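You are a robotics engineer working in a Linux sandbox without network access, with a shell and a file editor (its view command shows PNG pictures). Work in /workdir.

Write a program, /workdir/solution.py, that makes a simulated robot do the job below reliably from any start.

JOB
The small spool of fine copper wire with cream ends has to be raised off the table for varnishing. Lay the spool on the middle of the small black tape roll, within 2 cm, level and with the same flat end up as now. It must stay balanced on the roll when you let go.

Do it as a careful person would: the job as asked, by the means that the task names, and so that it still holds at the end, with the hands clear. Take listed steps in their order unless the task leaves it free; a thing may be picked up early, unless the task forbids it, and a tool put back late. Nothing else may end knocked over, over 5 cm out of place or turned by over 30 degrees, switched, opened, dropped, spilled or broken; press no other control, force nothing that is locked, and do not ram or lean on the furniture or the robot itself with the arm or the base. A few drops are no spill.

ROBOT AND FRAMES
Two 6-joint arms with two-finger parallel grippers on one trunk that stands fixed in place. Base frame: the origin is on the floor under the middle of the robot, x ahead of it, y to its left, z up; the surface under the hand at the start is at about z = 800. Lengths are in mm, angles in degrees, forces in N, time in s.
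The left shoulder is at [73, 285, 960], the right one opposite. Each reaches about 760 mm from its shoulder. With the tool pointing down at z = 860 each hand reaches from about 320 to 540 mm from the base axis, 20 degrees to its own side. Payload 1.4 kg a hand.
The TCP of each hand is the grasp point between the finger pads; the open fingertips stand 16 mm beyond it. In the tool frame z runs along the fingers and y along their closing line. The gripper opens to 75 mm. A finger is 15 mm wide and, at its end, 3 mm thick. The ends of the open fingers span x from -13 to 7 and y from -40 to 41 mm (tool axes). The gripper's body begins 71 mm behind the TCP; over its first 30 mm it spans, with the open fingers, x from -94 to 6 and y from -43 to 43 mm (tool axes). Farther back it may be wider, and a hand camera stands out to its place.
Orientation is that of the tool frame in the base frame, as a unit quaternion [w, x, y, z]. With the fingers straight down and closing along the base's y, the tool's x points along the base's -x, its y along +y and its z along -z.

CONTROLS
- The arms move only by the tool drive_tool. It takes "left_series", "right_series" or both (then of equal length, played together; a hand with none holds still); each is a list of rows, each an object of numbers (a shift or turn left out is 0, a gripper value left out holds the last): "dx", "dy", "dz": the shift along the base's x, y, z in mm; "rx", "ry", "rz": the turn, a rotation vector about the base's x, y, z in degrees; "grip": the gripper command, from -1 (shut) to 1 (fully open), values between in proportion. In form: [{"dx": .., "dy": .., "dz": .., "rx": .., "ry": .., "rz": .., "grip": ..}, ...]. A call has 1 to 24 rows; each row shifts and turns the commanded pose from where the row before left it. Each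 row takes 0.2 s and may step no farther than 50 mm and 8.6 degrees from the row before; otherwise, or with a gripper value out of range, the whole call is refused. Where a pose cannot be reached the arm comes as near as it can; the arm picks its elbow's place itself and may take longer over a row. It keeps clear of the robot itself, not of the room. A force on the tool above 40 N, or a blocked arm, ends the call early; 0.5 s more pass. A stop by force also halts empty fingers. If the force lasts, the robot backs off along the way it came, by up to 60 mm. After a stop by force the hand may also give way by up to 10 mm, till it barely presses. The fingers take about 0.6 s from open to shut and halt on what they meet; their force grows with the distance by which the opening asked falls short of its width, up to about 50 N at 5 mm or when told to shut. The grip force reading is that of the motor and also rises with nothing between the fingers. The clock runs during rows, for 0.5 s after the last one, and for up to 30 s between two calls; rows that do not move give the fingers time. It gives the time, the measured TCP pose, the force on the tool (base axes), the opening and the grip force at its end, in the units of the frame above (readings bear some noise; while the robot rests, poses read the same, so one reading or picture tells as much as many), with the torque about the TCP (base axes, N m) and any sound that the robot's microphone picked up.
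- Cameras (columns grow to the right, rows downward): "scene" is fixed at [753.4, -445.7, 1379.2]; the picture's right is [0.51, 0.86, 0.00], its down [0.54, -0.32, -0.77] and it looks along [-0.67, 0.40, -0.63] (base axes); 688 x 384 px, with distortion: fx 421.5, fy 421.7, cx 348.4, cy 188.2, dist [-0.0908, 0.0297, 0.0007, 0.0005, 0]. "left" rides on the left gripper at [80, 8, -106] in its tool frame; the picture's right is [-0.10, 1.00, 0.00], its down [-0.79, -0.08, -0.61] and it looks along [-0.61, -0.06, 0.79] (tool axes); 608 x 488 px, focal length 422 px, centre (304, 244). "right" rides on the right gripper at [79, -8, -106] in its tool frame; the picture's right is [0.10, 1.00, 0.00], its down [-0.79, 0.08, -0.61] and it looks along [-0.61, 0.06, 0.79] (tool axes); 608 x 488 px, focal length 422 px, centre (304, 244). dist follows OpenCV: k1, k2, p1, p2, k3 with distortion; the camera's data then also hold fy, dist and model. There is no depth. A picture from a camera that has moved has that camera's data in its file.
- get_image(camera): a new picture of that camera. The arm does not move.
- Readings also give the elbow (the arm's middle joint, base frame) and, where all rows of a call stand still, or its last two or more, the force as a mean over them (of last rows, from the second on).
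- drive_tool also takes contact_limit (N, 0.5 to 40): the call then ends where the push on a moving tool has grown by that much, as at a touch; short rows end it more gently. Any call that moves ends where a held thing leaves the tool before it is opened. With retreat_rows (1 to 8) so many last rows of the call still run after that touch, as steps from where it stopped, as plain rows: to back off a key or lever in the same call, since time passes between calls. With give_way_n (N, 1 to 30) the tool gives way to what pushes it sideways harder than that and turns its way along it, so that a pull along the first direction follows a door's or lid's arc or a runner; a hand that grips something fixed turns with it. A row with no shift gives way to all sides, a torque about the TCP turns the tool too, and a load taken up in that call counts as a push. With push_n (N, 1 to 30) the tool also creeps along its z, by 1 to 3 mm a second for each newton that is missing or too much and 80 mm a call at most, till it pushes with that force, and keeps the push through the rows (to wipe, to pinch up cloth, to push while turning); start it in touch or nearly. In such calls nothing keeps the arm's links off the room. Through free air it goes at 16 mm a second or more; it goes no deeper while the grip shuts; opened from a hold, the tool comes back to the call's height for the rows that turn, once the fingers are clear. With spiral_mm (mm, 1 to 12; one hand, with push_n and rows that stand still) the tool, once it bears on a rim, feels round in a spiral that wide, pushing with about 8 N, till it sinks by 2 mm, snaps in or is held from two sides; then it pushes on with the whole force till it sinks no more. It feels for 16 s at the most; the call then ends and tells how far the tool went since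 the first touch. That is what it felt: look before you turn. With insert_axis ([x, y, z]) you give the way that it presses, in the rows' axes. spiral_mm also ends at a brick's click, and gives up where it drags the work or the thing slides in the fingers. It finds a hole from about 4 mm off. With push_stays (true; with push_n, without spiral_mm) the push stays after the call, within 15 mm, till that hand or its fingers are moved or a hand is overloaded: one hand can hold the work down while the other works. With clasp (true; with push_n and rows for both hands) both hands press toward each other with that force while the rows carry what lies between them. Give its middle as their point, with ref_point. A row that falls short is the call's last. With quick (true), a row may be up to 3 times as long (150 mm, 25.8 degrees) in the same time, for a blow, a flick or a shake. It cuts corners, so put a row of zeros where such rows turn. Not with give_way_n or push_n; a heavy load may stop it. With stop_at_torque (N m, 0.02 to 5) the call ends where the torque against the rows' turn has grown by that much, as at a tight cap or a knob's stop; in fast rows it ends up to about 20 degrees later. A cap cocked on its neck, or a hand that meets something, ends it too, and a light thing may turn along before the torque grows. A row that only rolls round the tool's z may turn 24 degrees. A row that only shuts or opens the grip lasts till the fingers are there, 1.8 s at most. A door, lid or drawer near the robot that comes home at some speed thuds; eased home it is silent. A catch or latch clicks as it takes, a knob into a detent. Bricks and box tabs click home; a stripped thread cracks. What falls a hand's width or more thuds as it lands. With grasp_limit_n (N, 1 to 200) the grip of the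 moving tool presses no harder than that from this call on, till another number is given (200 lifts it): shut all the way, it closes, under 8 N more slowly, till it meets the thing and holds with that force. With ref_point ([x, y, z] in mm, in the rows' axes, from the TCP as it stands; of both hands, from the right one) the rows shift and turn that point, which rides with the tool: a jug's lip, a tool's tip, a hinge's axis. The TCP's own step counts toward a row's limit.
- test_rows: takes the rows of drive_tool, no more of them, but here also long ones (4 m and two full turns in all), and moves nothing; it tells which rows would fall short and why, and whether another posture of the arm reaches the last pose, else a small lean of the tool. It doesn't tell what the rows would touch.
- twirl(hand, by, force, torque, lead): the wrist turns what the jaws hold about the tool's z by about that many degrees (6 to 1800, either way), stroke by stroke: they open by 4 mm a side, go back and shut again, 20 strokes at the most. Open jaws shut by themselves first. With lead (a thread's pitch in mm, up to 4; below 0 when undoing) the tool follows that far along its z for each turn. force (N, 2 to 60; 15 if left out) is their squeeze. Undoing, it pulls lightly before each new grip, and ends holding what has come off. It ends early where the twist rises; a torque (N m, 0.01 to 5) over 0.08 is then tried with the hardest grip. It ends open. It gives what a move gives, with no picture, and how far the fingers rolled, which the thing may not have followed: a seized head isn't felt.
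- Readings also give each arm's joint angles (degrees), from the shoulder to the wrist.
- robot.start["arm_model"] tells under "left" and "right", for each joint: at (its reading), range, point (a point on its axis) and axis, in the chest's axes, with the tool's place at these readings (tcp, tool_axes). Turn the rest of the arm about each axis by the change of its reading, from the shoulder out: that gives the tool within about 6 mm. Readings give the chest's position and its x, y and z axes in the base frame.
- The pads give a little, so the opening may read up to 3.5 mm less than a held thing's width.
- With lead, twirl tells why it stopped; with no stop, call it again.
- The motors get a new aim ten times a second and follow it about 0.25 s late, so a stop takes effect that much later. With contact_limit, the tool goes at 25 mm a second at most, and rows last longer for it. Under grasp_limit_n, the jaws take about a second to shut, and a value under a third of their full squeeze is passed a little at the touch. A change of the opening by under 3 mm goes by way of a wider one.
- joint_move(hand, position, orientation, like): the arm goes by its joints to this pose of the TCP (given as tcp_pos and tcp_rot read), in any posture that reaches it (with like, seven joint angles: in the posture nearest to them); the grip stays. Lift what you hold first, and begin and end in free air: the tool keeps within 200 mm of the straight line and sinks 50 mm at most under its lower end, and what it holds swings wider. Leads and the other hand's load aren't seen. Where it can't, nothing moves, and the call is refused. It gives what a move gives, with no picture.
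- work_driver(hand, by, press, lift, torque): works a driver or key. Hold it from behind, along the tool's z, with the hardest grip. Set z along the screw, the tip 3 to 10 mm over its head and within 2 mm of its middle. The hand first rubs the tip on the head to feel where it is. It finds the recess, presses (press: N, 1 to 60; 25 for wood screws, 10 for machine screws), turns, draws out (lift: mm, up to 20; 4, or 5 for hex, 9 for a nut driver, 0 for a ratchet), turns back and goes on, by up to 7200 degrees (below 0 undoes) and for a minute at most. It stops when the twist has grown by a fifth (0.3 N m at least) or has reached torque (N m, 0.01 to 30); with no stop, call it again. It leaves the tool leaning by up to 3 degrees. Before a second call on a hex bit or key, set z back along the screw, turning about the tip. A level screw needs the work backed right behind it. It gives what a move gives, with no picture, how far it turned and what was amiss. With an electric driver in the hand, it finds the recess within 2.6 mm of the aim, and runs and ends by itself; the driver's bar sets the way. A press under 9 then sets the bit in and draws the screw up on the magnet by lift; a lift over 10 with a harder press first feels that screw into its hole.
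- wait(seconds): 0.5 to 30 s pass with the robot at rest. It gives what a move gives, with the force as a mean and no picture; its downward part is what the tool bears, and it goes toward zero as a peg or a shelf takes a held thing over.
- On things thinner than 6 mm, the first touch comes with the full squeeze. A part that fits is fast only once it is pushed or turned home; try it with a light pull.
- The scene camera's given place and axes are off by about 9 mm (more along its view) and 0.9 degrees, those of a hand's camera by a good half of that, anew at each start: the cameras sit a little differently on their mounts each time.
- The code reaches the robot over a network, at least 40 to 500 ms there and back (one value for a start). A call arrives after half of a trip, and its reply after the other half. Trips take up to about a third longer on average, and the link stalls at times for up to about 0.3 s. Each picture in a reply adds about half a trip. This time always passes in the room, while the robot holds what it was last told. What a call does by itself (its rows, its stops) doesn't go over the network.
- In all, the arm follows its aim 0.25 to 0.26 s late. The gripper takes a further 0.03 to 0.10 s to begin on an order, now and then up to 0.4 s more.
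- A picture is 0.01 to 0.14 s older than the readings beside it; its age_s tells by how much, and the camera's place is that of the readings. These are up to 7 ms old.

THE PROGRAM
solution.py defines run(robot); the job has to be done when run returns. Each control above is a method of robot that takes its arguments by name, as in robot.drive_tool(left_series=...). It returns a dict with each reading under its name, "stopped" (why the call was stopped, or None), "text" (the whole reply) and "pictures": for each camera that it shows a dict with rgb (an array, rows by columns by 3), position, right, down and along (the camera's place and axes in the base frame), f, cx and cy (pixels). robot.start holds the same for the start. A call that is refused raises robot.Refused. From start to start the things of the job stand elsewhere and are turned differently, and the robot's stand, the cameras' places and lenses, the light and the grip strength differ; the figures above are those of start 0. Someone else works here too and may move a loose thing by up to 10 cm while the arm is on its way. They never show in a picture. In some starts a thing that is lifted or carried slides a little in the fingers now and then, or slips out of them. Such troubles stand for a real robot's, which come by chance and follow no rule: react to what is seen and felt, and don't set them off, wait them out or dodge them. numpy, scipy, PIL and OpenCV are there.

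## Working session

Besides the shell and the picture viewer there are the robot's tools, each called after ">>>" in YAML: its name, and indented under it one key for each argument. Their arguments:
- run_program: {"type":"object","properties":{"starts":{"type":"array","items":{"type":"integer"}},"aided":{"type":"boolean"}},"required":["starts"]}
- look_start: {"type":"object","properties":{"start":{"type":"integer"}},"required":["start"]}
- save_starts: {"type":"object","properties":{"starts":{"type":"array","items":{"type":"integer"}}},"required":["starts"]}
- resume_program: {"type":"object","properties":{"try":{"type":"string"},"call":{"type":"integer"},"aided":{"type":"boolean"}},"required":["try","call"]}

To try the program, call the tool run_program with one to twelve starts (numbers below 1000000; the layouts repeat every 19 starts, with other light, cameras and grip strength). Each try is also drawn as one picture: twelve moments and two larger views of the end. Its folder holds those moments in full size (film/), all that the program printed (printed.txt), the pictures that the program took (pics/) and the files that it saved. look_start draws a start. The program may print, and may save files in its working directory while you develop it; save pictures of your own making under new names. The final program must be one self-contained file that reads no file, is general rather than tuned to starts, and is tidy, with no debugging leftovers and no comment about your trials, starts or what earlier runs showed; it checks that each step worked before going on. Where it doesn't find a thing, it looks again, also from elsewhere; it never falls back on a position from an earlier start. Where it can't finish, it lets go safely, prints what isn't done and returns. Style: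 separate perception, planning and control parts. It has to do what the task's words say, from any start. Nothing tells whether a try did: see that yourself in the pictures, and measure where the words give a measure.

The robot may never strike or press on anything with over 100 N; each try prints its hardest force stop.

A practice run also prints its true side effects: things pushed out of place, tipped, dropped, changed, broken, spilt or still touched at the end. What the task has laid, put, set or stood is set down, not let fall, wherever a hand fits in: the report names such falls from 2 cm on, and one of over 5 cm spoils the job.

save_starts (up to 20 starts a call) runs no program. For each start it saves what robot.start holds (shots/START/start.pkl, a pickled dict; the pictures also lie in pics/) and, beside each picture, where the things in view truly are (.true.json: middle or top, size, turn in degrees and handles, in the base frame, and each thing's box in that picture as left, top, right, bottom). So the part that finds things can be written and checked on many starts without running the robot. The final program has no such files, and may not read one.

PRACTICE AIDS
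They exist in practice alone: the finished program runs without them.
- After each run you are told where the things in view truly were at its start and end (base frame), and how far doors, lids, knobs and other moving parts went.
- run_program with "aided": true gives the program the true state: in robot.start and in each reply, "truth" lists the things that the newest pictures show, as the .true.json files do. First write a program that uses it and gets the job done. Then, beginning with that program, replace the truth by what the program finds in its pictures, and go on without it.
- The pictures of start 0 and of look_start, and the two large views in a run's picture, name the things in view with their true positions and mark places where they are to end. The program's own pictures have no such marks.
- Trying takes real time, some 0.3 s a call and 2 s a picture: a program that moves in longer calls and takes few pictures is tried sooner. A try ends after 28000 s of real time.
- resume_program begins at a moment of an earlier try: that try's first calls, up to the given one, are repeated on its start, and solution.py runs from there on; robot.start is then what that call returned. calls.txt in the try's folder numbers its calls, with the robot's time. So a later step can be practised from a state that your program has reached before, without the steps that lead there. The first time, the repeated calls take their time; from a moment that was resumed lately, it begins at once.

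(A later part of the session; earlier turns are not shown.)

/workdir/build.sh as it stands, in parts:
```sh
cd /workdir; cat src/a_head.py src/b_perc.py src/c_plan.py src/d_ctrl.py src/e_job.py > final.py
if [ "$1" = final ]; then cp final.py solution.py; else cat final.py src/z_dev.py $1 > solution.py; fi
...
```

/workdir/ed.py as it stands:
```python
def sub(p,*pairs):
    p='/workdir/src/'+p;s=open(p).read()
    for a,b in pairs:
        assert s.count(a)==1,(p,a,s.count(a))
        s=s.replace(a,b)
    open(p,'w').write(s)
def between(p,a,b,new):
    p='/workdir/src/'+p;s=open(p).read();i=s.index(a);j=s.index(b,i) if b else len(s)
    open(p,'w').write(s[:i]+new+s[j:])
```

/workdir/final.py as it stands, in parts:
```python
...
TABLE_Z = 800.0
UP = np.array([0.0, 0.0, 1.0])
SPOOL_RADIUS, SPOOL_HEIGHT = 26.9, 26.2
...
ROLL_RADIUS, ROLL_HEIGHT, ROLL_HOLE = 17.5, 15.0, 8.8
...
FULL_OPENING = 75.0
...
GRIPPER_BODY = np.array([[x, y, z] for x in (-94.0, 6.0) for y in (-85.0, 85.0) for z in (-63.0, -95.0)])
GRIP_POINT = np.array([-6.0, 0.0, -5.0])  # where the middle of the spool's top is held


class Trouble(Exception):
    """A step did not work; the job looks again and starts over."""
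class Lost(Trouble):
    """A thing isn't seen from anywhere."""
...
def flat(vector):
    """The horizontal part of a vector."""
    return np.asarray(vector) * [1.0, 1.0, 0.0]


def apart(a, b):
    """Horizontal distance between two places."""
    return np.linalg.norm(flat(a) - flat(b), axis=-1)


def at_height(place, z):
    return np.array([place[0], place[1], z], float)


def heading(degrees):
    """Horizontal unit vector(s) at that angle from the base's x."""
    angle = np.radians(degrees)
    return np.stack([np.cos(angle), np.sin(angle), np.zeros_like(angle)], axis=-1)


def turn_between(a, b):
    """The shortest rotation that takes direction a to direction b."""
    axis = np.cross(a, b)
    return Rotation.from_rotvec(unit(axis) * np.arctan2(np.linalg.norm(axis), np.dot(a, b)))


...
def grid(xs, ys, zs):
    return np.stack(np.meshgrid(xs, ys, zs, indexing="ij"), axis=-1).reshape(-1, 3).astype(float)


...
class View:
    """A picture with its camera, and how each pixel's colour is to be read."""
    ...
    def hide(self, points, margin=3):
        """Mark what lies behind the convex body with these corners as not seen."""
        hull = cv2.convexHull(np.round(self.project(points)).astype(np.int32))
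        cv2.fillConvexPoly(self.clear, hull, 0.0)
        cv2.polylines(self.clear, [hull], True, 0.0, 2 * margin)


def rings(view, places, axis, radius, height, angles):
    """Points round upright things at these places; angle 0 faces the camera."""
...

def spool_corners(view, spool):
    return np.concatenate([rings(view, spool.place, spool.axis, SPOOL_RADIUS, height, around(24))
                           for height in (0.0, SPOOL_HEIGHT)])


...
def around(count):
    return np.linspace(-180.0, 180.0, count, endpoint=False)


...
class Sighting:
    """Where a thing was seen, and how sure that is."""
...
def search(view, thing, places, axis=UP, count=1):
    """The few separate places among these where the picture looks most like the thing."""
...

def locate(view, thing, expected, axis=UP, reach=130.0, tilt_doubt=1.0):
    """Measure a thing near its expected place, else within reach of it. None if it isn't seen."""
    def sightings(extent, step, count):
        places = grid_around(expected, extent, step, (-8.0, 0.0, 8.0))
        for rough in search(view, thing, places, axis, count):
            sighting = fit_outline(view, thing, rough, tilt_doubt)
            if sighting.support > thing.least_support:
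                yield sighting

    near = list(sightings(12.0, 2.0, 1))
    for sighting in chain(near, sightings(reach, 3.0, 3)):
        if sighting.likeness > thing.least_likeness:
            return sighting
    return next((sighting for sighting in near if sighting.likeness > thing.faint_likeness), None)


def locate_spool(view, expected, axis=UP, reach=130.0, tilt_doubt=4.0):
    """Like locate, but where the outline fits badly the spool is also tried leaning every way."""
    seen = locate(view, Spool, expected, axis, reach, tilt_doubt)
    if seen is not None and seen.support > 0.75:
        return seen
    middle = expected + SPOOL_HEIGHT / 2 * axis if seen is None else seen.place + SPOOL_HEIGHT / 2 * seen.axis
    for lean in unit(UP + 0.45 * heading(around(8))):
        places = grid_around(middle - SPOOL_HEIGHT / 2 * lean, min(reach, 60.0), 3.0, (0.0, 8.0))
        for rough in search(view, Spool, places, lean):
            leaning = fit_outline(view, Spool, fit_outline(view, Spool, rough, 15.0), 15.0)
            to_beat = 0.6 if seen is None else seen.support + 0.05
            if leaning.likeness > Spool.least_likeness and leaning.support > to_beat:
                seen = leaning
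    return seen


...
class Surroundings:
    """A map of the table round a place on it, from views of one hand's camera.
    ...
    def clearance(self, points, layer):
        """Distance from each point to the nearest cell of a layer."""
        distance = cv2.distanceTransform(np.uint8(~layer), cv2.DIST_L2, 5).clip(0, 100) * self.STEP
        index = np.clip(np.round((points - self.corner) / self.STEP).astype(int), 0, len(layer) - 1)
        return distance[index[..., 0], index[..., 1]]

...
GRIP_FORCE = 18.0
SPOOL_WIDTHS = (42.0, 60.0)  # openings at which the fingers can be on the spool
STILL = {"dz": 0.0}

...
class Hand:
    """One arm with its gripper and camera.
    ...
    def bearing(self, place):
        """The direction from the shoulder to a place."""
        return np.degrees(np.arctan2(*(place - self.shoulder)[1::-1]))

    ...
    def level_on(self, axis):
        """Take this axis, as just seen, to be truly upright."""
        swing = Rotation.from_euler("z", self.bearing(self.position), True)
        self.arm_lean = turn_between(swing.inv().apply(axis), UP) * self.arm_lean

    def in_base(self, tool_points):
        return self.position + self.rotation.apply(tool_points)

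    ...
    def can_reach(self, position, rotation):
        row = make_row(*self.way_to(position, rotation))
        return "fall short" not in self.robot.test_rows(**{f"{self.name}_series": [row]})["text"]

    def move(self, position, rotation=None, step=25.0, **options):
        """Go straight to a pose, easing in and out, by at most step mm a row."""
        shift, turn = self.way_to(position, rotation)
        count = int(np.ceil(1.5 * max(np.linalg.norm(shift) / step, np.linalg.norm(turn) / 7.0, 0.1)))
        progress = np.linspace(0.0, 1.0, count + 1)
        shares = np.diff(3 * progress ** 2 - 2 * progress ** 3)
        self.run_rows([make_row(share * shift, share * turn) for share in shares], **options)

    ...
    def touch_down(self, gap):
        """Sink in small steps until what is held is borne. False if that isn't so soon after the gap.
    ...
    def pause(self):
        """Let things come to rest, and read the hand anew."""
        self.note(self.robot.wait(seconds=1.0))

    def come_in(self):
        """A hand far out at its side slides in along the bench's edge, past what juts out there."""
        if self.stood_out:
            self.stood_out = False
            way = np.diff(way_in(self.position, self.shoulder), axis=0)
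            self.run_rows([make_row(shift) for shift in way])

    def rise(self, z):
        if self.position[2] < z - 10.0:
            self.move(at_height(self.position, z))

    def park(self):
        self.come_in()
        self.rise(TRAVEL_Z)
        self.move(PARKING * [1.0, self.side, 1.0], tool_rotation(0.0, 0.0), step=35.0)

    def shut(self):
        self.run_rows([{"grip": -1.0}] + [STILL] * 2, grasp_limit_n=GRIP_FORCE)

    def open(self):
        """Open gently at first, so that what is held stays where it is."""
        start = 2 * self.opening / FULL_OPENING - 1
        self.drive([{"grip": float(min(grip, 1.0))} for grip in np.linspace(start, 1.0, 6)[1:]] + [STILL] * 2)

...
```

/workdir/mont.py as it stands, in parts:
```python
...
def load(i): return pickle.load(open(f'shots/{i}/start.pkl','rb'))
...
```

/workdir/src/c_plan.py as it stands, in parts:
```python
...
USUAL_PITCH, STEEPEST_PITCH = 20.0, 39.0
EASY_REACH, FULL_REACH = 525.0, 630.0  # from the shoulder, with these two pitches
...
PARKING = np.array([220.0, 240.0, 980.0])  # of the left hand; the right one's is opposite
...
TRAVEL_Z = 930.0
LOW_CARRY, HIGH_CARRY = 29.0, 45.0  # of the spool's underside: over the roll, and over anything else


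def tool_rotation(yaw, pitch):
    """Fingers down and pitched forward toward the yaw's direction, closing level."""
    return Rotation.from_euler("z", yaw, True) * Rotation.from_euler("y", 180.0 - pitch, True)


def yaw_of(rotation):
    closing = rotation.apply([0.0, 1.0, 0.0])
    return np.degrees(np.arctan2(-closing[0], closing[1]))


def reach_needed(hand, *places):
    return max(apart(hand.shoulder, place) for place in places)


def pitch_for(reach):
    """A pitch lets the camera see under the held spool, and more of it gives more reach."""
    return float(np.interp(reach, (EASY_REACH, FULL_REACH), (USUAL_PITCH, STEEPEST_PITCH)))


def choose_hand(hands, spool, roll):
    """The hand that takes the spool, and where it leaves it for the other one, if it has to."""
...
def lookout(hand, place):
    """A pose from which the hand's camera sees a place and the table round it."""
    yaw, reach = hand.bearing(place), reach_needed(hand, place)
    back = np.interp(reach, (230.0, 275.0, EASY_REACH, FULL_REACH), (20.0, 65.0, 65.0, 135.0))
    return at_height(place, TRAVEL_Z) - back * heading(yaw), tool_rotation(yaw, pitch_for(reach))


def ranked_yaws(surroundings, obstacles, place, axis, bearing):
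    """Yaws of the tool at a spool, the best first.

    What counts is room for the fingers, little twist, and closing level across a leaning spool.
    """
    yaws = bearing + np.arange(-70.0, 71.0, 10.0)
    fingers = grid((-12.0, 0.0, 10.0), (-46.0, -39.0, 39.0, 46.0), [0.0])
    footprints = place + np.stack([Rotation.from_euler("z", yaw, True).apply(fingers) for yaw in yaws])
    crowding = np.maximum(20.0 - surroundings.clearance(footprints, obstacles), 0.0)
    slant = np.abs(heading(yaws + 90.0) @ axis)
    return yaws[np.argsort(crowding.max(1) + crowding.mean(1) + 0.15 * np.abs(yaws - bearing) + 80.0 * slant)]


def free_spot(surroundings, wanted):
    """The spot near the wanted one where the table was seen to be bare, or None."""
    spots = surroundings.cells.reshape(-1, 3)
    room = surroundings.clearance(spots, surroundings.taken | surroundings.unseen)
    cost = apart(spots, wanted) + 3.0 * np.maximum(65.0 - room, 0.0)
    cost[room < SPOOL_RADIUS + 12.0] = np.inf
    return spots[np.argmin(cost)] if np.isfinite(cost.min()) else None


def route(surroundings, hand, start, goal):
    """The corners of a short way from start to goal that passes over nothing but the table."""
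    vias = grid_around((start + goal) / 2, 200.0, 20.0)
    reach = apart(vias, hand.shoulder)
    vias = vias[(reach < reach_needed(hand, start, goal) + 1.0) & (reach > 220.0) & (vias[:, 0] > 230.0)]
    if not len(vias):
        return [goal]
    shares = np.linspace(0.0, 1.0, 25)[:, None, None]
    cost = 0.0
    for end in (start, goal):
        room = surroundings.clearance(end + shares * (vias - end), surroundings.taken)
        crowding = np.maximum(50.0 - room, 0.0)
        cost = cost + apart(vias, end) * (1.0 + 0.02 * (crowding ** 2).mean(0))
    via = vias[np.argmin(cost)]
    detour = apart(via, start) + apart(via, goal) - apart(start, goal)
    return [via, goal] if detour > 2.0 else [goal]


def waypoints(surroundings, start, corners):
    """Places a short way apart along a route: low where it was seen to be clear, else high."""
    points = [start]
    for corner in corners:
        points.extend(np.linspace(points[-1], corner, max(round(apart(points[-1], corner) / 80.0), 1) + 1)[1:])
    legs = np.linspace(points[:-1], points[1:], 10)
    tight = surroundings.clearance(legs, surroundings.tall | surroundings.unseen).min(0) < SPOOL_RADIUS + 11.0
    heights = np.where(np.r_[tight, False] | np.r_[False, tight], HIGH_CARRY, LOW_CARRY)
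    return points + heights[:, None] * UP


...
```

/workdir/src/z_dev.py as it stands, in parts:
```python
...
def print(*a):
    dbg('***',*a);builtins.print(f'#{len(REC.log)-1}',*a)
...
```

```bash
cd /workdir && cat src/e_job.py src/z_dev.py src/x_lean.py
```

```text
# =============================================================================
# The job
# =============================================================================

ATTEMPTS, SEARCHES = 25, 2
WORK_AREA = grid(np.arange(200.0, 720.0, 3.0), np.arange(-520.0, 520.0, 3.0), [TABLE_Z])
GUARD = 15.0  # N: a push on the way down to the spool that ends the move
FIRM_GRIP = (2.0, 7.0)  # the most that the middle of the spool's top may lie along the tool's x and z
LAST_GAP = 12.0  # under the spool, from where it is lowered by feel
MOST_LEVELLING = 15.0  # how far the tool leans to make up for a tilt of the held spool


class Job:
    """Takes the spool to the roll, by way of the table if no one arm reaches both."""

    def __init__(self, robot):
        self.robot = robot
        self.hands = [Hand(robot, "left"), Hand(robot, "right")]
        self.hand = None
        self.start_pictures = robot.start["pictures"]
        self.places = {Spool: None, Roll: None}  # where each thing was last seen
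        self.mistaken = {Spool: [], Roll: []}  # places that a closer look ruled out
        self.views = []  # what the working hand has seen of the table
        self.grip = None  # the held spool, in the tool frame
        self.table_z = TABLE_Z  # as the working hand sees it
        self.pitch = USUAL_PITCH  # of the tool, while it holds the spool

    # ----- finding things -----

    def scene_view(self):
        return View(self.robot.get_image(camera="scene")["pictures"]["scene"])

    def overviews(self):
        """Views of the table, from those at hand to those that the arms must move for."""
        if self.hand is None:
            yield View(self.start_pictures["scene"])
            for hand in self.hands:
                yield hand.view(self.start_pictures[hand.name])
        else:
            yield self.hand.view(self.hand.picture())
            yield self.scene_view()
        for hand in self.hands:
            self.make_room(hand)
        yield self.scene_view()
        for hand in self.hands:
            self.take(hand)
            for x, y in ((400.0, 220.0), (400.0, 60.0), (320.0, -20.0), (500.0, 100.0)):
                hand.move(*lookout(hand, np.array([x, y * hand.side, TABLE_Z])))
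                yield hand.view(hand.picture())

    def candidates(self, view, thing):
        within_reach = np.min([apart(WORK_AREA, hand.shoulder) for hand in self.hands], 0) < FULL_REACH + 30
        return [sighting for sighting in search(view, thing, WORK_AREA[within_reach], count=3)
                if sighting.likeness > thing.least_likeness
                and all(apart(sighting.place, place) > 40.0 for place in self.mistaken[thing])]

    def survey(self):
        """Get a rough place for each thing whose place isn't known."""
        found = {thing: [] for thing, place in self.places.items() if place is None}
        if not found:
            return
        for view in self.overviews():
            for thing in [thing for thing in found if self.places[thing] is None]:
                found[thing] += self.candidates(view, thing)
                plain = [seen for seen in found[thing] if seen.likeness > thing.plain_likeness]
                self.places[thing] = plain[0].place if plain else None
            if all(place is not None for place in self.places.values()):
                return
        for thing in [thing for thing in found if self.places[thing] is None]:
            if not found[thing]:
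                self.mistaken[thing].clear()
                raise Lost(f"the {thing.name} is nowhere to be seen")
            self.places[thing] = max(found[thing], key=lambda seen: seen.likeness).place

    def look_at(self, thing, expected, axis=UP, tilt_doubt=4.0):
        """Measure a thing with the empty hand's camera, and level the hand by it if it lies flat."""
        picture = self.hand.picture()
        view = self.hand.view(picture)
        if thing is Spool:
            seen = locate_spool(view, expected, axis, tilt_doubt=tilt_doubt)
        else:
            seen = locate(view, thing, expected, tilt_doubt=tilt_doubt)
        if seen is not None and seen.tilt < 9.0:
            offset = turn_between(seen.axis, UP).apply(seen.place - self.hand.position)
            self.hand.level_on(seen.axis)
            seen.place, seen.axis = self.hand.position + offset, UP
            view = self.hand.view(picture)
        self.views.append(view)
        self.places[thing] = None if seen is None else seen.place
        return seen

    def inspect(self, thing):
        """Look at a thing from above its rough place."""
        rough = at_height(self.places[thing], max(self.places[thing][2], self.table_z))
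        position, rotation = lookout(self.hand, rough)
        for aside in (0.0, 50.0, -50.0):
            self.hand.move(position + aside * heading(self.hand.bearing(rough) + 90.0), rotation, step=35.0)
            seen = self.look_at(thing, rough)
            if seen is not None:
                return seen
        self.mistaken[thing].append(rough)
        raise Trouble(f"the {thing.name} isn't where it seemed to be")

    # ----- getting ready -----

    def make_room(self, hand):
        """Park a hand, unless it already waits out of the way."""
        if hand is self.hand or hand.side * hand.position[1] < PARKING[1] - 15.0:
            hand.park()

    def take(self, hand):
        """Make this the working hand."""
        if hand is not self.hand:
            self.make_room(next(other for other in self.hands if other is not hand))
            hand.come_in()
            self.hand, self.table_z = hand, TABLE_Z
        self.views = []
        hand.rise(TRAVEL_Z)

    def choose_rotation(self, place, axis=UP):
        """The tool's rotation for holding the spool at a place: fingers clear, and in reach."""
        hand = self.hand
        surroundings = Surroundings(at_height(place, self.table_z), 100.0, self.views, [place])
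        obstacles = surroundings.tall if place is self.places[Roll] else surroundings.taken
        farther = place + 10.0 * heading(hand.bearing(place)) + (HIGH_CARRY + SPOOL_HEIGHT) * UP
        for yaw in ranked_yaws(surroundings, obstacles, place, axis, hand.bearing(place)):
            rotation = tool_rotation(yaw, self.pitch)
            if hand.can_reach(farther, rotation) and hand.can_reach(place + SPOOL_HEIGHT * UP, rotation):
                return rotation
        raise Trouble(f"the {hand.name} arm can't reach {np.round(place)}")

    # ----- picking up -----

    def straddle(self, spool):
        """Bring the open fingers down on both sides of the spool, looking on the way."""
        hand = self.hand
        rotation = self.choose_rotation(spool.place, spool.axis)
        along = rotation.apply(UP)

        def grasp_position():
            return spool.place + SPOOL_HEIGHT * spool.axis - rotation.apply(GRIP_POINT)

        for short, allowed, moved in ((55.0, 8.0, 22.0), (26.0, 4.0, 8.0), (0.0, 3.5, 8.0)):
            for _ in range(4):
                guard = {"contact_limit": GUARD} if short < 50.0 else {}
                hand.move(grasp_position() - short * along, rotation, step=20.0, **guard)
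                before, spool = spool, self.look_at(Spool, spool.place, spool.axis, tilt_doubt=2.0)
                if spool is None or apart(spool.place, before.place) > moved:
                    raise Trouble("the spool has been moved")
                miss = np.linalg.norm(grasp_position() - short * along - hand.position)
                if miss < allowed:
                    break
            if miss > 2 * allowed or hand.mount is None:
                raise Trouble("the fingers don't get in line with the spool")
        return spool

    def look_in_hand(self):
        """Measure the held spool anew; gives the view, with the spool masked, and the spool."""
        hand = self.hand
        view = hand.view(hand.picture())
        if not hand.holds_spool:
            raise Trouble("the spool isn't in the fingers")
        spool = locate_spool(view, self.held_place, hand.rotation.apply(self.grip.axis), 24.0, 10.0)
        if spool is None:
            raise Trouble("the spool isn't seen in the fingers")
        self.note_grip(spool)
        view.hide(spool_corners(view, spool))
        return view, spool

    def note_grip(self, spool):
        to_tool = self.hand.rotation.inv()
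        self.grip = Sighting(to_tool.apply(spool.place - self.hand.position), to_tool.apply(spool.axis), 1.0)

    @property
    def held_place(self):
        return self.hand.in_base(self.grip.place)

    @property
    def held_height(self):
        """Of the held spool's lowest point over the table."""
        dip = SPOOL_RADIUS * np.linalg.norm(flat(self.hand.rotation.apply(self.grip.axis)))
        return self.held_place[2] - dip - self.table_z

    def check_grip(self):
        """The spool may go on toward the roll only while it sits well between the pads."""
        top = self.grip.place + SPOOL_HEIGHT * self.grip.axis
        tilt = turn_between(tool_rotation(0.0, self.pitch).apply(self.grip.axis), UP).magnitude()
        if top[0] > FIRM_GRIP[0] or top[2] > FIRM_GRIP[1] or np.degrees(tilt) > MOST_LEVELLING - 3.0:
            raise Trouble("the spool doesn't sit well in the fingers")

    def lift(self, height):
        """See to it that the held spool is at least about that high over the table."""
        for _ in range(5):
            lack = height - self.held_height
            if lack < 4.0:
                return
            self.hand.move(self.hand.position + lack * UP, step=12.0)
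        if lack > 10.0:
            raise Trouble(f"the {self.hand.name} arm doesn't get the spool up")

    def pick_up(self, spool):
        self.note_grip(self.straddle(spool))
        self.hand.shut()
        self.look_in_hand()
        self.lift(max(LOW_CARRY, self.held_height + 16.0))

    # ----- carrying and laying down -----

    def pose_for(self, place, rotation):
        """The tool's pose, near that rotation, which holds the spool level at a place."""
        levelling = turn_between(rotation.apply(self.grip.axis), UP)
        share = min(1.0, MOST_LEVELLING / max(np.degrees(levelling.magnitude()), 1.0))
        rotation = Rotation.from_rotvec(share * levelling.as_rotvec()) * rotation
        return place - rotation.apply(self.grip.place), rotation

    def carry(self, goal, firmly=False):
        """Carry the spool low over the table, round what stands on it, to above the goal.

        Gives the tool's rotation there. Firmly: only as long as the grip is good.
        """
        hand = self.hand
        rotation = self.choose_rotation(goal)
        start, goal = (at_height(place, self.table_z) for place in (self.held_place, goal))
        surroundings = Surroundings((start + goal) / 2, 340.0, self.views, [start, goal])
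        points = waypoints(surroundings, start, route(surroundings, hand, start, goal))
        twists = np.linspace(yaw_of(hand.rotation) - hand.bearing(start),
                             yaw_of(rotation) - hand.bearing(goal), len(points))
        for point, ahead, twist in zip(points, points[1:], twists[1:]):
            self.look_in_hand()
            if firmly:
                self.check_grip()
            self.lift(point[2] - self.table_z)
            hand.move(*self.pose_for(ahead, tool_rotation(hand.bearing(ahead) + twist, self.pitch)), step=20.0)
        return rotation

    def find_roll_again(self, expected):
        """With the spool in hand, look for the roll from all sides of its last place."""
        hand = self.hand
        self.lift(HIGH_CARRY)
        start = hand.position
        for direction in (180.0, 90.0, -90.0, 0.0):
            stand = start + 70.0 * heading(hand.bearing(expected) + direction)
            if not hand.can_reach(stand, None):
                continue
            hand.move(stand, step=20.0)
            self.lift(HIGH_CARRY)
            view, _ = self.look_in_hand()
            self.views.append(view)
            roll = locate(view, Roll, expected)
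            if roll is not None:
                return roll
        self.places[Roll] = None
        raise Trouble("the tape roll is no longer seen")

    def line_up(self, rotation):
        """Bring the held spool close over the middle of the roll; gives the gap left between them."""
        for _ in range(16):
            view, spool = self.look_in_hand()
            before = self.places[Roll]
            roll = locate(view, Roll, before)
            if roll is None or apart(roll.place, before) > 20.0:
                self.views = [view]
                self.places[Roll] = (roll or self.find_roll_again(before)).place
                rotation = self.carry(self.places[Roll])
                continue
            self.places[Roll], self.table_z = roll.place, roll.place[2]
            miss = apart(spool.place, roll.place)
            gap = spool.place[2] - roll.place[2] - ROLL_HEIGHT
            if apart(roll.place, before) < 4.0 and miss < 3.0 and spool.tilt < 3.0 and 2.0 < gap < 19.0:
                return gap
            wanted = LAST_GAP if miss < 6.0 else max(gap, LAST_GAP)
            self.hand.move(*self.pose_for(roll.place + (ROLL_HEIGHT + wanted) * UP, rotation), step=10.0)
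        raise Trouble("the spool doesn't get in line with the roll")

    def let_go(self):
        """Open the fingers and draw them off along their length."""
        hand = self.hand
        self.places[Spool], self.grip = self.held_place, None
        hand.open()
        hand.move(hand.position - 50.0 * hand.rotation.apply(UP), step=12.0)

    def lay_on_roll(self):
        """Set the held spool on the roll, and let go once it is seen to rest there."""
        rotation = self.carry(self.places[Roll], firmly=True)
        for _ in range(3):
            borne = self.hand.touch_down(self.line_up(rotation))
            _, spool = self.look_in_hand()
            height = spool.place[2] - self.table_z
            if borne and apart(spool.place, self.places[Roll]) < 6.0 and abs(height - ROLL_HEIGHT) < 7.5:
                self.let_go()
                return
            self.lift(LOW_CARRY)
        raise Trouble("the spool doesn't come to rest on the roll")

    def set_down(self, wanted):
        """Set the held spool on a bare spot of the table."""
        hand = self.hand
        spot = free_spot(Surroundings(at_height(wanted, self.table_z), 200.0, self.views), wanted)
        if spot is None:
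            raise Trouble("no bare spot is seen on the table")
        rotation = self.carry(spot)
        self.look_in_hand()
        hand.move(*self.pose_for(spot + LAST_GAP * UP, rotation), step=10.0)
        self.lower_and_let_go()

    def lower_and_let_go(self):
        hand = self.hand
        if not hand.touch_down(self.held_height):
            hand.touch_down(10.0)
        self.let_go()

    def check_result(self):
        """The spool has to lie level and over the roll's middle, as high as it was laid."""
        hand, laid = self.hand, self.places[Spool]
        hand.pause()
        spool = locate_spool(hand.view(hand.picture()), laid, tilt_doubt=10.0)
        self.places[Spool] = None if spool is None else spool.place
        if spool is None:
            raise Trouble("the spool isn't seen on the roll")
        miss = apart(spool.place, self.places[Roll])
        report = f"{miss:.1f} mm off the roll's middle and tilted by {spool.tilt:.1f} degrees"
        if spool.tilt > 6.0 or miss > 10.0 or spool.place[2] < laid[2] - ROLL_HEIGHT / 2:
            raise Trouble(f"the spool doesn't lie well, {report}")
        return report

    # ----- the whole -----

    def spool_rests_on_roll(self):
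        """Whether the spool has come to lie on the roll or to lean on it, and hides it."""
        if apart(self.places[Spool], self.places[Roll]) > 2 * SPOOL_RADIUS + ROLL_RADIUS:
            return False
        spool = self.inspect(Spool)
        return (apart(spool.place, self.places[Roll]) < SPOOL_RADIUS + ROLL_RADIUS
                and (spool.tilt > 9.0 or spool.place[2] > self.table_z + ROLL_HEIGHT / 2))

    def attempt(self):
        """Move the spool once. Gives a report if it then lies on the roll, else None."""
        self.survey()
        hand, relay = choose_hand(self.hands, self.places[Spool], self.places[Roll])
        goal = self.places[Roll] if relay is None else relay
        if reach_needed(hand, self.places[Spool], goal) > FULL_REACH + 30.0:
            self.places = {Spool: None, Roll: None}
            raise Trouble("the spool or the roll is out of reach")
        self.take(hand)

        if relay is not None:
            hand.move(*lookout(hand, relay), step=35.0)
            self.views.append(hand.view(hand.picture()))
            spool = self.inspect(Spool)
            self.table_z = spool.place[2]
        else:
            if not self.spool_rests_on_roll():
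                goal = self.inspect(Roll).place
                self.table_z = goal[2]
            spool = self.inspect(Spool)
        self.pitch = pitch_for(reach_needed(hand, spool.place, goal))
        self.pick_up(spool)
        if relay is not None:
            self.set_down(relay)
            return None
        self.lay_on_roll()
        return self.check_result()

    def recover(self):
        """After a trouble: leave the hand empty, open and clear of the table."""
        hand = self.hand
        if hand is None:
            return
        hand.pause()
        if self.grip is not None and hand.holds_spool:
            with suppress(Trouble):
                self.set_down(self.held_place)
        if self.grip is not None and hand.holds_spool:
            with suppress(Trouble):
                self.lower_and_let_go()
        if self.grip is not None:
            self.places[Spool], self.grip = at_height(self.held_place, self.table_z), None
        if hand.opening < FULL_OPENING - 2.0:
            hand.open()
        with suppress(Trouble):
            hand.rise(TRAVEL_Z)


def run(robot):
    job = Job(robot)
    searches = 0
    for _ in range(ATTEMPTS):
        report = None
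        try:
            report = job.attempt()
        except Trouble as trouble:
            print(f"Trouble: {trouble}.")
            searches += isinstance(trouble, Lost)
        job.recover()
        if report:
            print(f"Done: the spool lies on the tape roll, {report}.")
            return
        if searches == SEARCHES:
            break
    print("Not done: the spool does not lie on the tape roll.")


# ---- development wrapper ----
import pickle,traceback
np.set_printoptions(precision=1,suppress=True)
_run=run
import builtins
DBG=open('dev.txt','w')
def dbg(*a):
    builtins.print(' '.join(map(str,a)).replace('.0,',',').replace('.0]',']'),file=DBG,flush=True)
def print(*a):
    dbg('***',*a);builtins.print(f'#{len(REC.log)-1}',*a)
class Rec:
    def __init__(s,r): s.r=r;s.start=r.start;s.log=[('start',{},r.start)];s.Refused=r.Refused;s.last=r.start
    def tr(s):
        o=''
        for t in s.last.get('truth',[]):
            if 'coil' in t['name']: o+=f" S{t['centre']} t{t['tilt']}"
            if 'black' in t['name']: o+=f" R{t['centre']}"
        return o
    def __getattr__(s,n):
        def f(**k):
            x=getattr(s.r,n)(**k);s.log.append((n,k,x))
            if 'truth' in x: s.last=x
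            if n=='drive_tool':
                h='left' if 'left_series' in k else 'right';rows=k[h+'_series']
                d=np.array([sum(r.get(a,0) for r in rows) for a in('dx','dy','dz')])
                dbg(f"#{len(s.log)-1} t{x['t']} {h[0]} d{d} -> {x[h+'_tcp_pos']} F{x.get(h+'_mean force',x[h+'_contact_force'])} w{x[h+'_gripper_width']}{s.tr()} {x['stopped'] or ''}",[l for l in x['text'].split('\n') if 'sound' in l or 'hear' in l] or '')
            if n=='test_rows' and 'short' in x['text']: dbg('   test:',x['text'][:150])
            return x
        return f
_locate=locate
LOC=[]
def locate(view,thing,expected,axis=UP,reach=130.,tilt_doubt=1.):
    r=_locate(view,thing,expected,axis,reach,tilt_doubt)
    k=max([i for i,l in enumerate(REC.log) if l[0]=='get_image'])
    LOC.append((k,thing.name,view.position,view.axes,np.packbits(view.clear>.5),expected,axis,reach,tilt_doubt,r and (r.place,r.axis,r.likeness,r.support)))
    dbg(f'   #{k} {thing.name}:',r and f'{r.place} axis {np.degrees(r.axis[:2])} like {r.likeness:.2f} sup {r.support:.2f}')
    return r
_wp=waypoints
def waypoints(*a):
    r=_wp(*a);dbg('   way',np.round(r-[0,0,a[1][2]]).astype(int).tolist());return r
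def _trace(n):
    g=getattr(Job,n)
    def f(self,*a,**k):
        dbg('>',n);r=g(self,*a,**k)
        if n=='choose_rotation': x=r.apply([-1,0,0]);dbg('   yaw off',round(np.degrees(np.arctan2(x[1],x[0]))-self.hand.bearing(a[0])),'pitch',round(self.pitch))
        if n=='check_grip': dbg('   top',self.grip.place+26*self.grip.axis)
        if n=='pick_up': dbg('   grip',self.grip.place,self.grip.axis*57.3,'mount',self.hand.mount,'lean',self.hand.arm_lean.as_rotvec(degrees=True))
        if n=='survey': dbg('   ',{t.name:p for t,p in self.places.items()})
        return r
    setattr(Job,n,f)
for _n in 'check_grip survey choose_rotation straddle pick_up carry line_up lay_on_roll let_go set_down check_result recover find_roll_again'.split():
    if hasattr(Job,_n): _trace(_n)
def run(robot):
    global REC
    REC=Rec(robot)
    try: _run(REC)
    finally: pickle.dump((REC.log,LOC),open('log.pkl','wb'))
_lay=Job.lay_on_roll
BAD=[]
def lay(self):
    if BAD: return _lay(self)
    BAD.append(1)
    rng=np.random.default_rng(int(abs(self.robot.start['left_tcp_pos'][0])*10))
    a,r=rng.uniform(-180,180),rng.uniform(19,30)
    rot=self.carry(self.places[Roll]);self.line_up(rot)
    self.hand.move(self.hand.position+r*heading(a))
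    self.hand.open();print('TEST drop',round(a),round(r),REC.tr())
    raise Trouble('test')
Job.lay_on_roll=lay
```

```bash
cd /workdir && cat ed.py lg.sh && rm -rf src_v2 && cp -r src src_v2 && cat > p1.py <<'EOF'
from ed import *
sub('a_head.py',
("GRIP_POINT = np.array([-6.0, 0.0, -5.0])  # where the middle of the spool's top is held\n",""))
sub('b_perc.py',
('''def spool_corners(view, spool):
    return np.concatenate([rings(view, spool.place, spool.axis, SPOOL_RADIUS, height, around(24))
                           for height in (0.0, SPOOL_HEIGHT)])
''','''def corners(view, thing, sighting):
    return np.concatenate([rings(view, sighting.place, sighting.axis, thing.radius, height, around(24))
                           for height in (0.0, thing.height)])
'''),
('''def locate(view, thing, expected, axis=UP, reach=130.0, tilt_doubt=1.0):
    """Measure a thing near its expected place, else within reach of it. None if it isn't seen."""
''','''def locate_along(view, thing, expected, axis, reach, tilt_doubt):
    """Measure a thing with about this axis near its expected place, else within reach of it."""
'''),
('''def locate_spool(view, expected, axis=UP, reach=130.0, tilt_doubt=4.0):
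    """Like locate, but where the outline fits badly the spool is also tried leaning every way."""
    seen = locate(view, Spool, expected, axis, reach, tilt_doubt)
    if seen is not None and seen.support > 0.75:
        return seen
''','''def locate(view, thing, expected, axis=UP, reach=130.0, tilt_doubt=1.0):
    """Measure a thing; None if it isn't seen. A spool that fits badly is also tried leaning every way."""
    seen = locate_along(view, thing, expected, axis, reach, tilt_doubt)
    if thing is not Spool or (seen is not None and seen.support > 0.75):
        return seen
'''))
sub('c_plan.py',
('''LOW_CARRY, HIGH_CARRY = 29.0, 45.0  # of the spool's underside: over the roll, and over anything else
''','''
# Where the middle of a thing's top is held, in the tool frame.
GRIP_POINT = {Spool: np.array([-6.0, 0.0, -5.0]), Roll: np.array([-2.0, 0.0, 5.0])}
# How high a thing's underside is carried: as a rule, and where it may pass over other things.
LOW_CARRY, HIGH_CARRY = {Spool: 29.0, Roll: 12.0}, 45.0
# How far from a wanted spot a thing may be set down on the table.
LEEWAY = {Spool: 200.0, Roll: 25.0}
'''),
('''def pitch_for(reach):''','''def in_easy_reach(hand, spots, farthest):
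    reach = apart(spots, hand.shoulder)
    return (reach < farthest + 1.0) & (reach > 220.0) & (spots[:, 0] > 230.0)


def pitch_for(reach):'''),
('''    """Yaws of the tool at a spool, the best first.

    What counts is room for the fingers, little twist, and closing level across a leaning spool.
''','''    """Yaws of the tool at a thing, the best first.

    What counts is room for the fingers, little twist, and closing level across a thing that leans.
'''))
between('c_plan.py','def free_spot(','def route(','''def free_spot(surroundings, hand, thing, wanted, keep_off):
    """The spot for a thing near the wanted one where the table was seen to be bare, or None."""
    spots = surroundings.cells.reshape(-1, 3)
    room = surroundings.clearance(spots, surroundings.taken | surroundings.unseen)
    for other in keep_off:
        room = np.minimum(room, apart(spots, other) - ROLL_RADIUS - 12.0)
    distance = apart(spots, wanted)
    usable = ((room > thing.radius + 12.0) & (distance < LEEWAY[thing])
              & in_easy_reach(hand, spots, max(reach_needed(hand, wanted), EASY_REACH)))
    cost = distance + 3.0 * np.maximum(65.0 - room, 0.0)
    return spots[usable][np.argmin(cost[usable])] if usable.any() else None


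''')
sub('c_plan.py',
('''    reach = apart(vias, hand.shoulder)
    vias = vias[(reach < reach_needed(hand, start, goal) + 1.0) & (reach > 220.0) & (vias[:, 0] > 230.0)]
''','''    vias = vias[in_easy_reach(hand, vias, reach_needed(hand, start, goal))]
'''),
('def waypoints(surroundings, start, corners):','def waypoints(surroundings, thing, start, ends):'),
('''    for corner in corners:
        points.extend(np.linspace(points[-1], corner, max(round(apart(points[-1], corner) / 80.0), 1) + 1)[1:])
''','''    for end in ends:
        points.extend(np.linspace(points[-1], end, max(round(apart(points[-1], end) / 80.0), 1) + 1)[1:])
'''),
('.min(0) < SPOOL_RADIUS + 11.0','.min(0) < thing.radius + 11.0'),
('HIGH_CARRY, LOW_CARRY)','HIGH_CARRY, LOW_CARRY[thing])'))
sub('d_ctrl.py',
("SPOOL_WIDTHS = (42.0, 60.0)  # openings at which the fingers can be on the spool\n",""),
('''    @property
    def holds_spool(self):
        return SPOOL_WIDTHS[0] < self.opening < SPOOL_WIDTHS[1]
''','''    def holds(self, thing):
        return 2 * thing.radius - 12.0 < self.opening < 2 * thing.radius + 6.0
'''))
EOF
python3 p1.py && cat > src/e_job.py <<'EOF'

# =============================================================================
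# The job
# =============================================================================

ATTEMPTS, SEARCHES, PUT_BACKS = 25, 2, 6
WORK_AREA = grid(np.arange(200.0, 720.0, 3.0), np.arange(-520.0, 520.0, 3.0), [TABLE_Z])
GUARD = 15.0  # N: a push on the way down to a thing that ends the move
FIRM_GRIP = (2.0, 7.0)  # the most that the middle of the spool's top may lie along the tool's x and z
LAST_GAP = 12.0  # under a held thing, from where it is lowered by feel
MOST_LEVELLING = 15.0  # how far the tool leans to make up for a tilt of the held thing
ASTRAY = 38.0  # a roll that was knocked farther than this is put back


class Job:
    """Takes the spool to the roll, by way of the table if no one arm reaches both."""

    def __init__(self, robot):
        self.robot = robot
        self.hands = [Hand(robot, "left"), Hand(robot, "right")]
        self.hand = None
        self.start_pictures = robot.start["pictures"]
        self.places = {Spool: None, Roll: None}  # where each thing was last seen
        self.mistaken = {Spool: [], Roll: []}  # places that a closer look ruled out
        self.roll_home = None  # where the roll lay before the spool came near it
        self.put_backs = 0
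        self.views = []  # what the working hand has seen of the table
        self.table_z = TABLE_Z  # as the working hand sees it
        self.load = None  # the thing in the hand
        self.grip = None  # its place and axis in the tool frame
        self.pitch = USUAL_PITCH  # of the tool, while it holds the load

    # ----- finding things -----

    def scene_view(self):
        return View(self.robot.get_image(camera="scene")["pictures"]["scene"])

    def overviews(self):
        """Views of the table, from those at hand to those that the arms must move for."""
        if self.hand is None:
            yield View(self.start_pictures["scene"])
            for hand in self.hands:
                yield hand.view(self.start_pictures[hand.name])
        else:
            yield self.hand.view(self.hand.picture())
            yield self.scene_view()
        for hand in self.hands:
            self.make_room(hand)
        yield self.scene_view()
        for hand in self.hands:
            self.take(hand)
            for x, y in ((400.0, 220.0), (400.0, 60.0), (320.0, -20.0), (500.0, 100.0)):
                hand.move(*lookout(hand, np.array([x, y * hand.side, TABLE_Z])))
                yield hand.view(hand.picture())

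    def candidates(self, view, thing):
        within_reach = np.min([apart(WORK_AREA, hand.shoulder) for hand in self.hands], 0) < FULL_REACH + 30
        return [sighting for sighting in search(view, thing, WORK_AREA[within_reach], count=3)
                if sighting.likeness > thing.least_likeness
                and all(apart(sighting.place, place) > 40.0 for place in self.mistaken[thing])]

    def survey(self):
        """Get a rough place for each thing whose place isn't known."""
        found = {thing: [] for thing, place in self.places.items() if place is None}
        if not found:
            return
        for view in self.overviews():
            for thing in [thing for thing in found if self.places[thing] is None]:
                found[thing] += self.candidates(view, thing)
                plain = [seen for seen in found[thing] if seen.likeness > thing.plain_likeness]
                self.places[thing] = plain[0].place if plain else None
            if all(place is not None for place in self.places.values()):
                return
        for thing in [thing for thing in found if self.places[thing] is None]:
            if not found[thing]:
                self.mistaken[thing].clear()
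                raise Lost(f"the {thing.name} is nowhere to be seen")
            self.places[thing] = max(found[thing], key=lambda seen: seen.likeness).place

    def look_at(self, thing, expected, axis=UP, tilt_doubt=4.0):
        """Measure a thing with the empty hand's camera, and level the hand by it if it lies flat."""
        picture = self.hand.picture()
        view = self.hand.view(picture)
        seen = locate(view, thing, expected, axis, tilt_doubt=tilt_doubt)
        if seen is not None and seen.tilt < 9.0:
            offset = turn_between(seen.axis, UP).apply(seen.place - self.hand.position)
            self.hand.level_on(seen.axis)
            seen.place, seen.axis = self.hand.position + offset, UP
            view = self.hand.view(picture)
        self.views.append(view)
        self.places[thing] = None if seen is None else seen.place
        return seen

    def inspect(self, thing):
        """Look at a thing from above its rough place."""
        rough = at_height(self.places[thing], max(self.places[thing][2], self.table_z))
        position, rotation = lookout(self.hand, rough)
        for aside in (0.0, 50.0, -50.0):
            self.hand.move(position + aside * heading(self.hand.bearing(rough) + 90.0), rotation, step=35.0)
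            seen = self.look_at(thing, rough)
            if seen is not None:
                return seen
        self.mistaken[thing].append(rough)
        raise Trouble(f"the {thing.name} isn't where it seemed to be")

    def bare_spot(self, thing, wanted):
        """A spot near the wanted one to set a thing on; the spool keeps off the roll and its home."""
        reserved = (self.places[Roll], self.roll_home) if thing is Spool else ()
        surroundings = Surroundings(at_height(wanted, self.table_z), 200.0, self.views)
        spot = free_spot(surroundings, self.hand, thing, wanted, [at for at in reserved if at is not None])
        if spot is None:
            raise Trouble(f"no bare spot for the {thing.name} is seen on the table")
        return spot

    # ----- getting ready -----

    def make_room(self, hand):
        """Park a hand, unless it already waits out of the way."""
        if hand is self.hand or hand.side * hand.position[1] < PARKING[1] - 15.0:
            hand.park()

    def take(self, hand):
        """Make this the working hand."""
        if hand is not self.hand:
            self.make_room(next(other for other in self.hands if other is not hand))
            hand.come_in()
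            self.hand, self.table_z = hand, TABLE_Z
        self.views = []
        hand.rise(TRAVEL_Z)

    def choose_rotation(self, place, axis=UP, on_roll=False):
        """The tool's rotation for holding a thing at a place: fingers clear, and in reach."""
        hand = self.hand
        surroundings = Surroundings(at_height(place, self.table_z), 100.0, self.views, [place])
        obstacles = surroundings.tall if on_roll else surroundings.taken
        farther = place + 10.0 * heading(hand.bearing(place)) + (HIGH_CARRY + SPOOL_HEIGHT) * UP
        for yaw in ranked_yaws(surroundings, obstacles, place, axis, hand.bearing(place)):
            rotation = tool_rotation(yaw, self.pitch)
            if hand.can_reach(farther, rotation) and hand.can_reach(place + SPOOL_HEIGHT * UP, rotation):
                return rotation
        raise Trouble(f"the {hand.name} arm can't reach {np.round(place)}")

    # ----- picking up -----

    def straddle(self, thing, seen):
        """Bring the open fingers down on both sides of a thing, looking on the way."""
        hand = self.hand
        rotation = self.choose_rotation(seen.place, seen.axis)
        along = rotation.apply(UP)

        def grasp_position():
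            return seen.place + thing.height * seen.axis - rotation.apply(GRIP_POINT[thing])

        for short, allowed, moved in ((55.0, 8.0, 22.0), (26.0, 4.0, 8.0), (0.0, 3.5, 8.0)):
            for _ in range(4):
                guard = {"contact_limit": GUARD} if short < 50.0 else {}
                hand.move(grasp_position() - short * along, rotation, step=20.0, **guard)
                before, seen = seen, self.look_at(thing, seen.place, seen.axis, tilt_doubt=2.0)
                if seen is None or apart(seen.place, before.place) > moved:
                    raise Trouble(f"the {thing.name} has been moved")
                miss = np.linalg.norm(grasp_position() - short * along - hand.position)
                if miss < allowed:
                    break
            if miss > 2 * allowed or hand.mount is None:
                raise Trouble(f"the fingers don't get in line with the {thing.name}")
        return seen

    def look_in_hand(self):
        """Measure the load anew; gives the view, with the load masked, and its sighting."""
        hand = self.hand
        view = hand.view(hand.picture())
        if not hand.holds(self.load):
            raise Trouble(f"the {self.load.name} isn't in the fingers")
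        seen = locate(view, self.load, self.held_place, hand.rotation.apply(self.grip.axis), 24.0, 10.0)
        if seen is None:
            raise Trouble(f"the {self.load.name} isn't seen in the fingers")
        self.note_grip(seen)
        view.hide(corners(view, self.load, seen))
        return view, seen

    def note_grip(self, seen):
        to_tool = self.hand.rotation.inv()
        self.grip = Sighting(to_tool.apply(seen.place - self.hand.position), to_tool.apply(seen.axis), 1.0)

    @property
    def held_place(self):
        return self.hand.in_base(self.grip.place)

    @property
    def held_height(self):
        """Of the load's lowest point over the table."""
        dip = self.load.radius * np.linalg.norm(flat(self.hand.rotation.apply(self.grip.axis)))
        return self.held_place[2] - dip - self.table_z

    def check_grip(self):
        """The spool may go on toward the roll only while it sits well between the pads."""
        top = self.grip.place + SPOOL_HEIGHT * self.grip.axis
        tilt = turn_between(tool_rotation(0.0, self.pitch).apply(self.grip.axis), UP).magnitude()
        if top[0] > FIRM_GRIP[0] or top[2] > FIRM_GRIP[1] or np.degrees(tilt) > MOST_LEVELLING - 3.0:
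            raise Trouble("the spool doesn't sit well in the fingers")

    def lift(self, height):
        """See to it that the load is at least about that high over the table."""
        for _ in range(5):
            lack = height - self.held_height
            if lack < 4.0:
                return
            self.hand.move(self.hand.position + lack * UP, step=12.0)
        if lack > 10.0:
            raise Trouble(f"the {self.hand.name} arm doesn't get the {self.load.name} up")

    def pick_up(self, thing, seen, goal):
        """Grip a thing so that the arm can take it to the goal, and lift it."""
        self.pitch = pitch_for(reach_needed(self.hand, seen.place, goal))
        self.note_grip(self.straddle(thing, seen))
        self.load = thing
        self.hand.shut()
        self.look_in_hand()
        self.lift(max(LOW_CARRY[thing], self.held_height + 14.0))

    # ----- carrying and laying down -----

    def pose_for(self, place, rotation):
        """The tool's pose, near that rotation, which holds the load level at a place."""
        levelling = turn_between(rotation.apply(self.grip.axis), UP)
        share = min(1.0, MOST_LEVELLING / max(np.degrees(levelling.magnitude()), 1.0))
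        rotation = Rotation.from_rotvec(share * levelling.as_rotvec()) * rotation
        return place - rotation.apply(self.grip.place), rotation

    def carry(self, goal, to_roll=False):
        """Carry the load low over the table, round what stands on it, to above the goal.

        Gives the tool's rotation there.
        """
        hand = self.hand
        rotation = self.choose_rotation(goal, on_roll=to_roll)
        start, goal = (at_height(place, self.table_z) for place in (self.held_place, goal))
        surroundings = Surroundings((start + goal) / 2, 340.0, self.views, [start, goal])
        points = waypoints(surroundings, self.load, start, route(surroundings, hand, start, goal))
        twists = np.linspace(yaw_of(hand.rotation) - hand.bearing(start),
                             yaw_of(rotation) - hand.bearing(goal), len(points))
        for point, ahead, twist in zip(points, points[1:], twists[1:]):
            self.look_in_hand()
            if to_roll:
                self.check_grip()
            self.lift(point[2] - self.table_z)
            hand.move(*self.pose_for(ahead, tool_rotation(hand.bearing(ahead) + twist, self.pitch)), step=20.0)
        return rotation

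    def find_roll_again(self, expected):
        """With the spool in hand, look for the roll from all sides of its last place."""
        hand = self.hand
        self.lift(HIGH_CARRY)
        start = hand.position
        for direction in (180.0, 90.0, -90.0, 0.0):
            stand = start + 70.0 * heading(hand.bearing(expected) + direction)
            if not hand.can_reach(stand, None):
                continue
            hand.move(stand, step=20.0)
            self.lift(HIGH_CARRY)
            view, _ = self.look_in_hand()
            self.views.append(view)
            roll = locate(view, Roll, expected)
            if roll is not None:
                return roll
        self.places[Roll] = None
        raise Trouble("the tape roll is no longer seen")

    def line_up(self, rotation):
        """Bring the held spool close over the middle of the roll; gives the gap left between them."""
        for _ in range(16):
            view, spool = self.look_in_hand()
            before = self.places[Roll]
            roll = locate(view, Roll, before)
            if roll is None or apart(roll.place, before) > 20.0:
                self.views, self.roll_home = [view], None
                self.places[Roll] = self.roll_home = (roll or self.find_roll_again(before)).place
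                rotation = self.carry(self.places[Roll], to_roll=True)
                continue
            self.places[Roll], self.table_z = roll.place, roll.place[2]
            miss = apart(spool.place, roll.place)
            gap = spool.place[2] - roll.place[2] - ROLL_HEIGHT
            if apart(roll.place, before) < 4.0 and miss < 3.0 and spool.tilt < 3.0 and 2.0 < gap < 19.0:
                return gap
            wanted = LAST_GAP if miss < 6.0 else max(gap, LAST_GAP)
            self.hand.move(*self.pose_for(roll.place + (ROLL_HEIGHT + wanted) * UP, rotation), step=10.0)
        raise Trouble("the spool doesn't get in line with the roll")

    def let_go(self):
        """Open the fingers and draw them off along their length."""
        hand = self.hand
        self.places[self.load], self.load = self.held_place, None
        hand.open()
        hand.move(hand.position - 50.0 * hand.rotation.apply(UP), step=12.0)

    def lay_on_roll(self):
        """Set the held spool on the roll, and let go once it is seen to rest there."""
        if self.roll_home is None:
            self.roll_home = self.places[Roll]
        rotation = self.carry(self.places[Roll], to_roll=True)
        for _ in range(3):
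            borne = self.hand.touch_down(self.line_up(rotation))
            _, spool = self.look_in_hand()
            height = spool.place[2] - self.table_z
            if borne and apart(spool.place, self.places[Roll]) < 6.0 and abs(height - ROLL_HEIGHT) < 7.5:
                self.let_go()
                return
            self.lift(LOW_CARRY[Spool])
        raise Trouble("the spool doesn't come to rest on the roll")

    def set_down(self, spot):
        """Set the load on a spot of the table."""
        rotation = self.carry(spot)
        self.look_in_hand()
        self.hand.move(*self.pose_for(spot + LAST_GAP * UP, rotation), step=10.0)
        self.lower_and_let_go()

    def lower_and_let_go(self):
        hand = self.hand
        if not hand.touch_down(self.held_height):
            hand.touch_down(10.0)
        self.let_go()

    def shift(self, thing, wanted):
        """Move a thing on the table to a bare spot near the wanted one."""
        hand = self.hand
        hand.move(*lookout(hand, wanted), step=35.0)
        self.views.append(hand.view(hand.picture()))
        seen = self.inspect(thing)
        self.table_z = seen.place[2]
        spot = self.bare_spot(thing, wanted)
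        self.pick_up(thing, seen, spot)
        self.set_down(spot)

    def check_result(self):
        """The spool has to lie level and over the roll's middle, as high as it was laid."""
        hand, laid = self.hand, self.places[Spool]
        hand.pause()
        spool = locate(hand.view(hand.picture()), Spool, laid, tilt_doubt=10.0)
        self.places[Spool] = None if spool is None else spool.place
        if spool is None:
            raise Trouble("the spool isn't seen on the roll")
        miss = apart(spool.place, self.places[Roll])
        report = f"{miss:.1f} mm off the roll's middle and tilted by {spool.tilt:.1f} degrees"
        if spool.tilt > 6.0 or miss > 10.0 or spool.place[2] < laid[2] - ROLL_HEIGHT / 2:
            raise Trouble(f"the spool doesn't lie well, {report}")
        return report

    # ----- the whole -----

    def spool_on_roll(self):
        """The spool's sighting if it has come to lie or lean on the roll and hides it, else None."""
        if apart(self.places[Spool], self.places[Roll]) > 2 * SPOOL_RADIUS + ROLL_RADIUS:
            return None
        spool = self.inspect(Spool)
        raised = spool.tilt > 9.0 or spool.place[2] > self.table_z + ROLL_HEIGHT / 2
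        return spool if raised and apart(spool.place, self.places[Roll]) < SPOOL_RADIUS + ROLL_RADIUS else None

    @property
    def roll_astray(self):
        return (self.roll_home is not None and self.places[Roll] is not None
                and apart(self.places[Roll], self.roll_home) > ASTRAY)

    def put_roll_back(self):
        """A spool that slipped has knocked the roll away: clear its home, or else take it there."""
        self.put_backs += 1
        spool = self.inspect(Spool)
        if apart(spool.place, self.roll_home) < SPOOL_RADIUS + 2 * ROLL_RADIUS:
            self.shift(Spool, spool.place)
        else:
            self.shift(Roll, self.roll_home)

    def attempt(self):
        """Move one thing once. Gives a report if the spool then lies on the roll, else None."""
        self.survey()
        hand, relay = choose_hand(self.hands, self.places[Spool], self.places[Roll])
        goal = self.places[Roll] if relay is None else relay
        if reach_needed(hand, self.places[Spool], goal) > FULL_REACH + 30.0:
            self.places = {Spool: None, Roll: None}
            raise Trouble("the spool or the roll is out of reach")
        self.take(hand)
        if relay is not None:
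            self.shift(Spool, relay)
            return None

        spool = self.spool_on_roll()
        if spool is None:
            self.table_z = self.inspect(Roll).place[2]
            if self.roll_astray and self.put_backs < PUT_BACKS:
                self.put_roll_back()
                return None
            spool = self.inspect(Spool)
        self.pick_up(Spool, spool, self.places[Roll])
        self.lay_on_roll()
        return self.check_result()

    def clear_hand(self):
        """Leave the working hand empty, open and clear of the table."""
        hand = self.hand
        if hand is None:
            return
        hand.pause()
        if self.load is not None and hand.holds(self.load):
            with suppress(Trouble):
                self.set_down(self.bare_spot(self.load, self.held_place))
        if self.load is not None and hand.holds(self.load):
            with suppress(Trouble):
                self.lower_and_let_go()
        if self.load is not None:
            self.places[self.load], self.load = at_height(self.held_place, self.table_z), None
        if hand.opening < FULL_OPENING - 2.0:
            hand.open()
        with suppress(Trouble):
            hand.rise(TRAVEL_Z)


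def run(robot):
    job = Job(robot)
    report, searches = None, 0
    for _ in range(ATTEMPTS):
        try:
            report = job.attempt()
        except Trouble as trouble:
            print(f"Trouble: {trouble}.")
            searches += isinstance(trouble, Lost)
        job.clear_hand()
        if report or searches == SEARCHES:
            break
    if report:
        print(f"Done: the spool lies on the tape roll, {report}.")
    else:
        print("Not done: the spool does not lie on the tape roll.")
    if job.roll_astray:
        print("Not done: the tape roll is not back in its place.")
EOF
sed -i "s/set_down check_result recover/set_down shift put_roll_back check_result clear_hand/; s/dbg('   way',np.round(r-\[0,0,a\[1\]\[2\]\])/dbg('   way',np.round(r-[0,0,a[2][2]])/" src/z_dev.py
sed -i "s/rot=self.carry(self.places\[Roll\])/self.roll_home=self.places[Roll];rot=self.carry(self.places[Roll],True)/" src/x_lean.py
sh build.sh src/x_lean.py; python3 -m pyflakes final.py 2>&1 | head; grep -n "locate_spool\|holds_spool\|spool_corners" *.py src/*.py | grep -v "^p1\|^solution\|^final"
```

```text
def sub(p,*pairs):
    p='/workdir/src/'+p;s=open(p).read()
    for a,b in pairs:
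        assert s.count(a)==1,(p,a,s.count(a))
        s=s.replace(a,b)
    open(p,'w').write(s)
def between(p,a,b,new):
    p='/workdir/src/'+p;s=open(p).read();i=s.index(a);j=s.index(b,i) if b else len(s)
    open(p,'w').write(s[:i]+new+s[j:])
# usage: lg.sh START [from to]
d=$(ls -d /workdir/runs/*_start$1 | tail -1); echo $d
grep -v '^> \(choose\|straddle\|survey\|check_grip\)' $d/dev.txt | grep -v 'd\[ 0.   0.  -2.5\]' | sed -e 's/  */ /g' | cut -c1-150 | sed -n "${2:-1},${3:-200}p"
python3.13: No module named pyflakes
```

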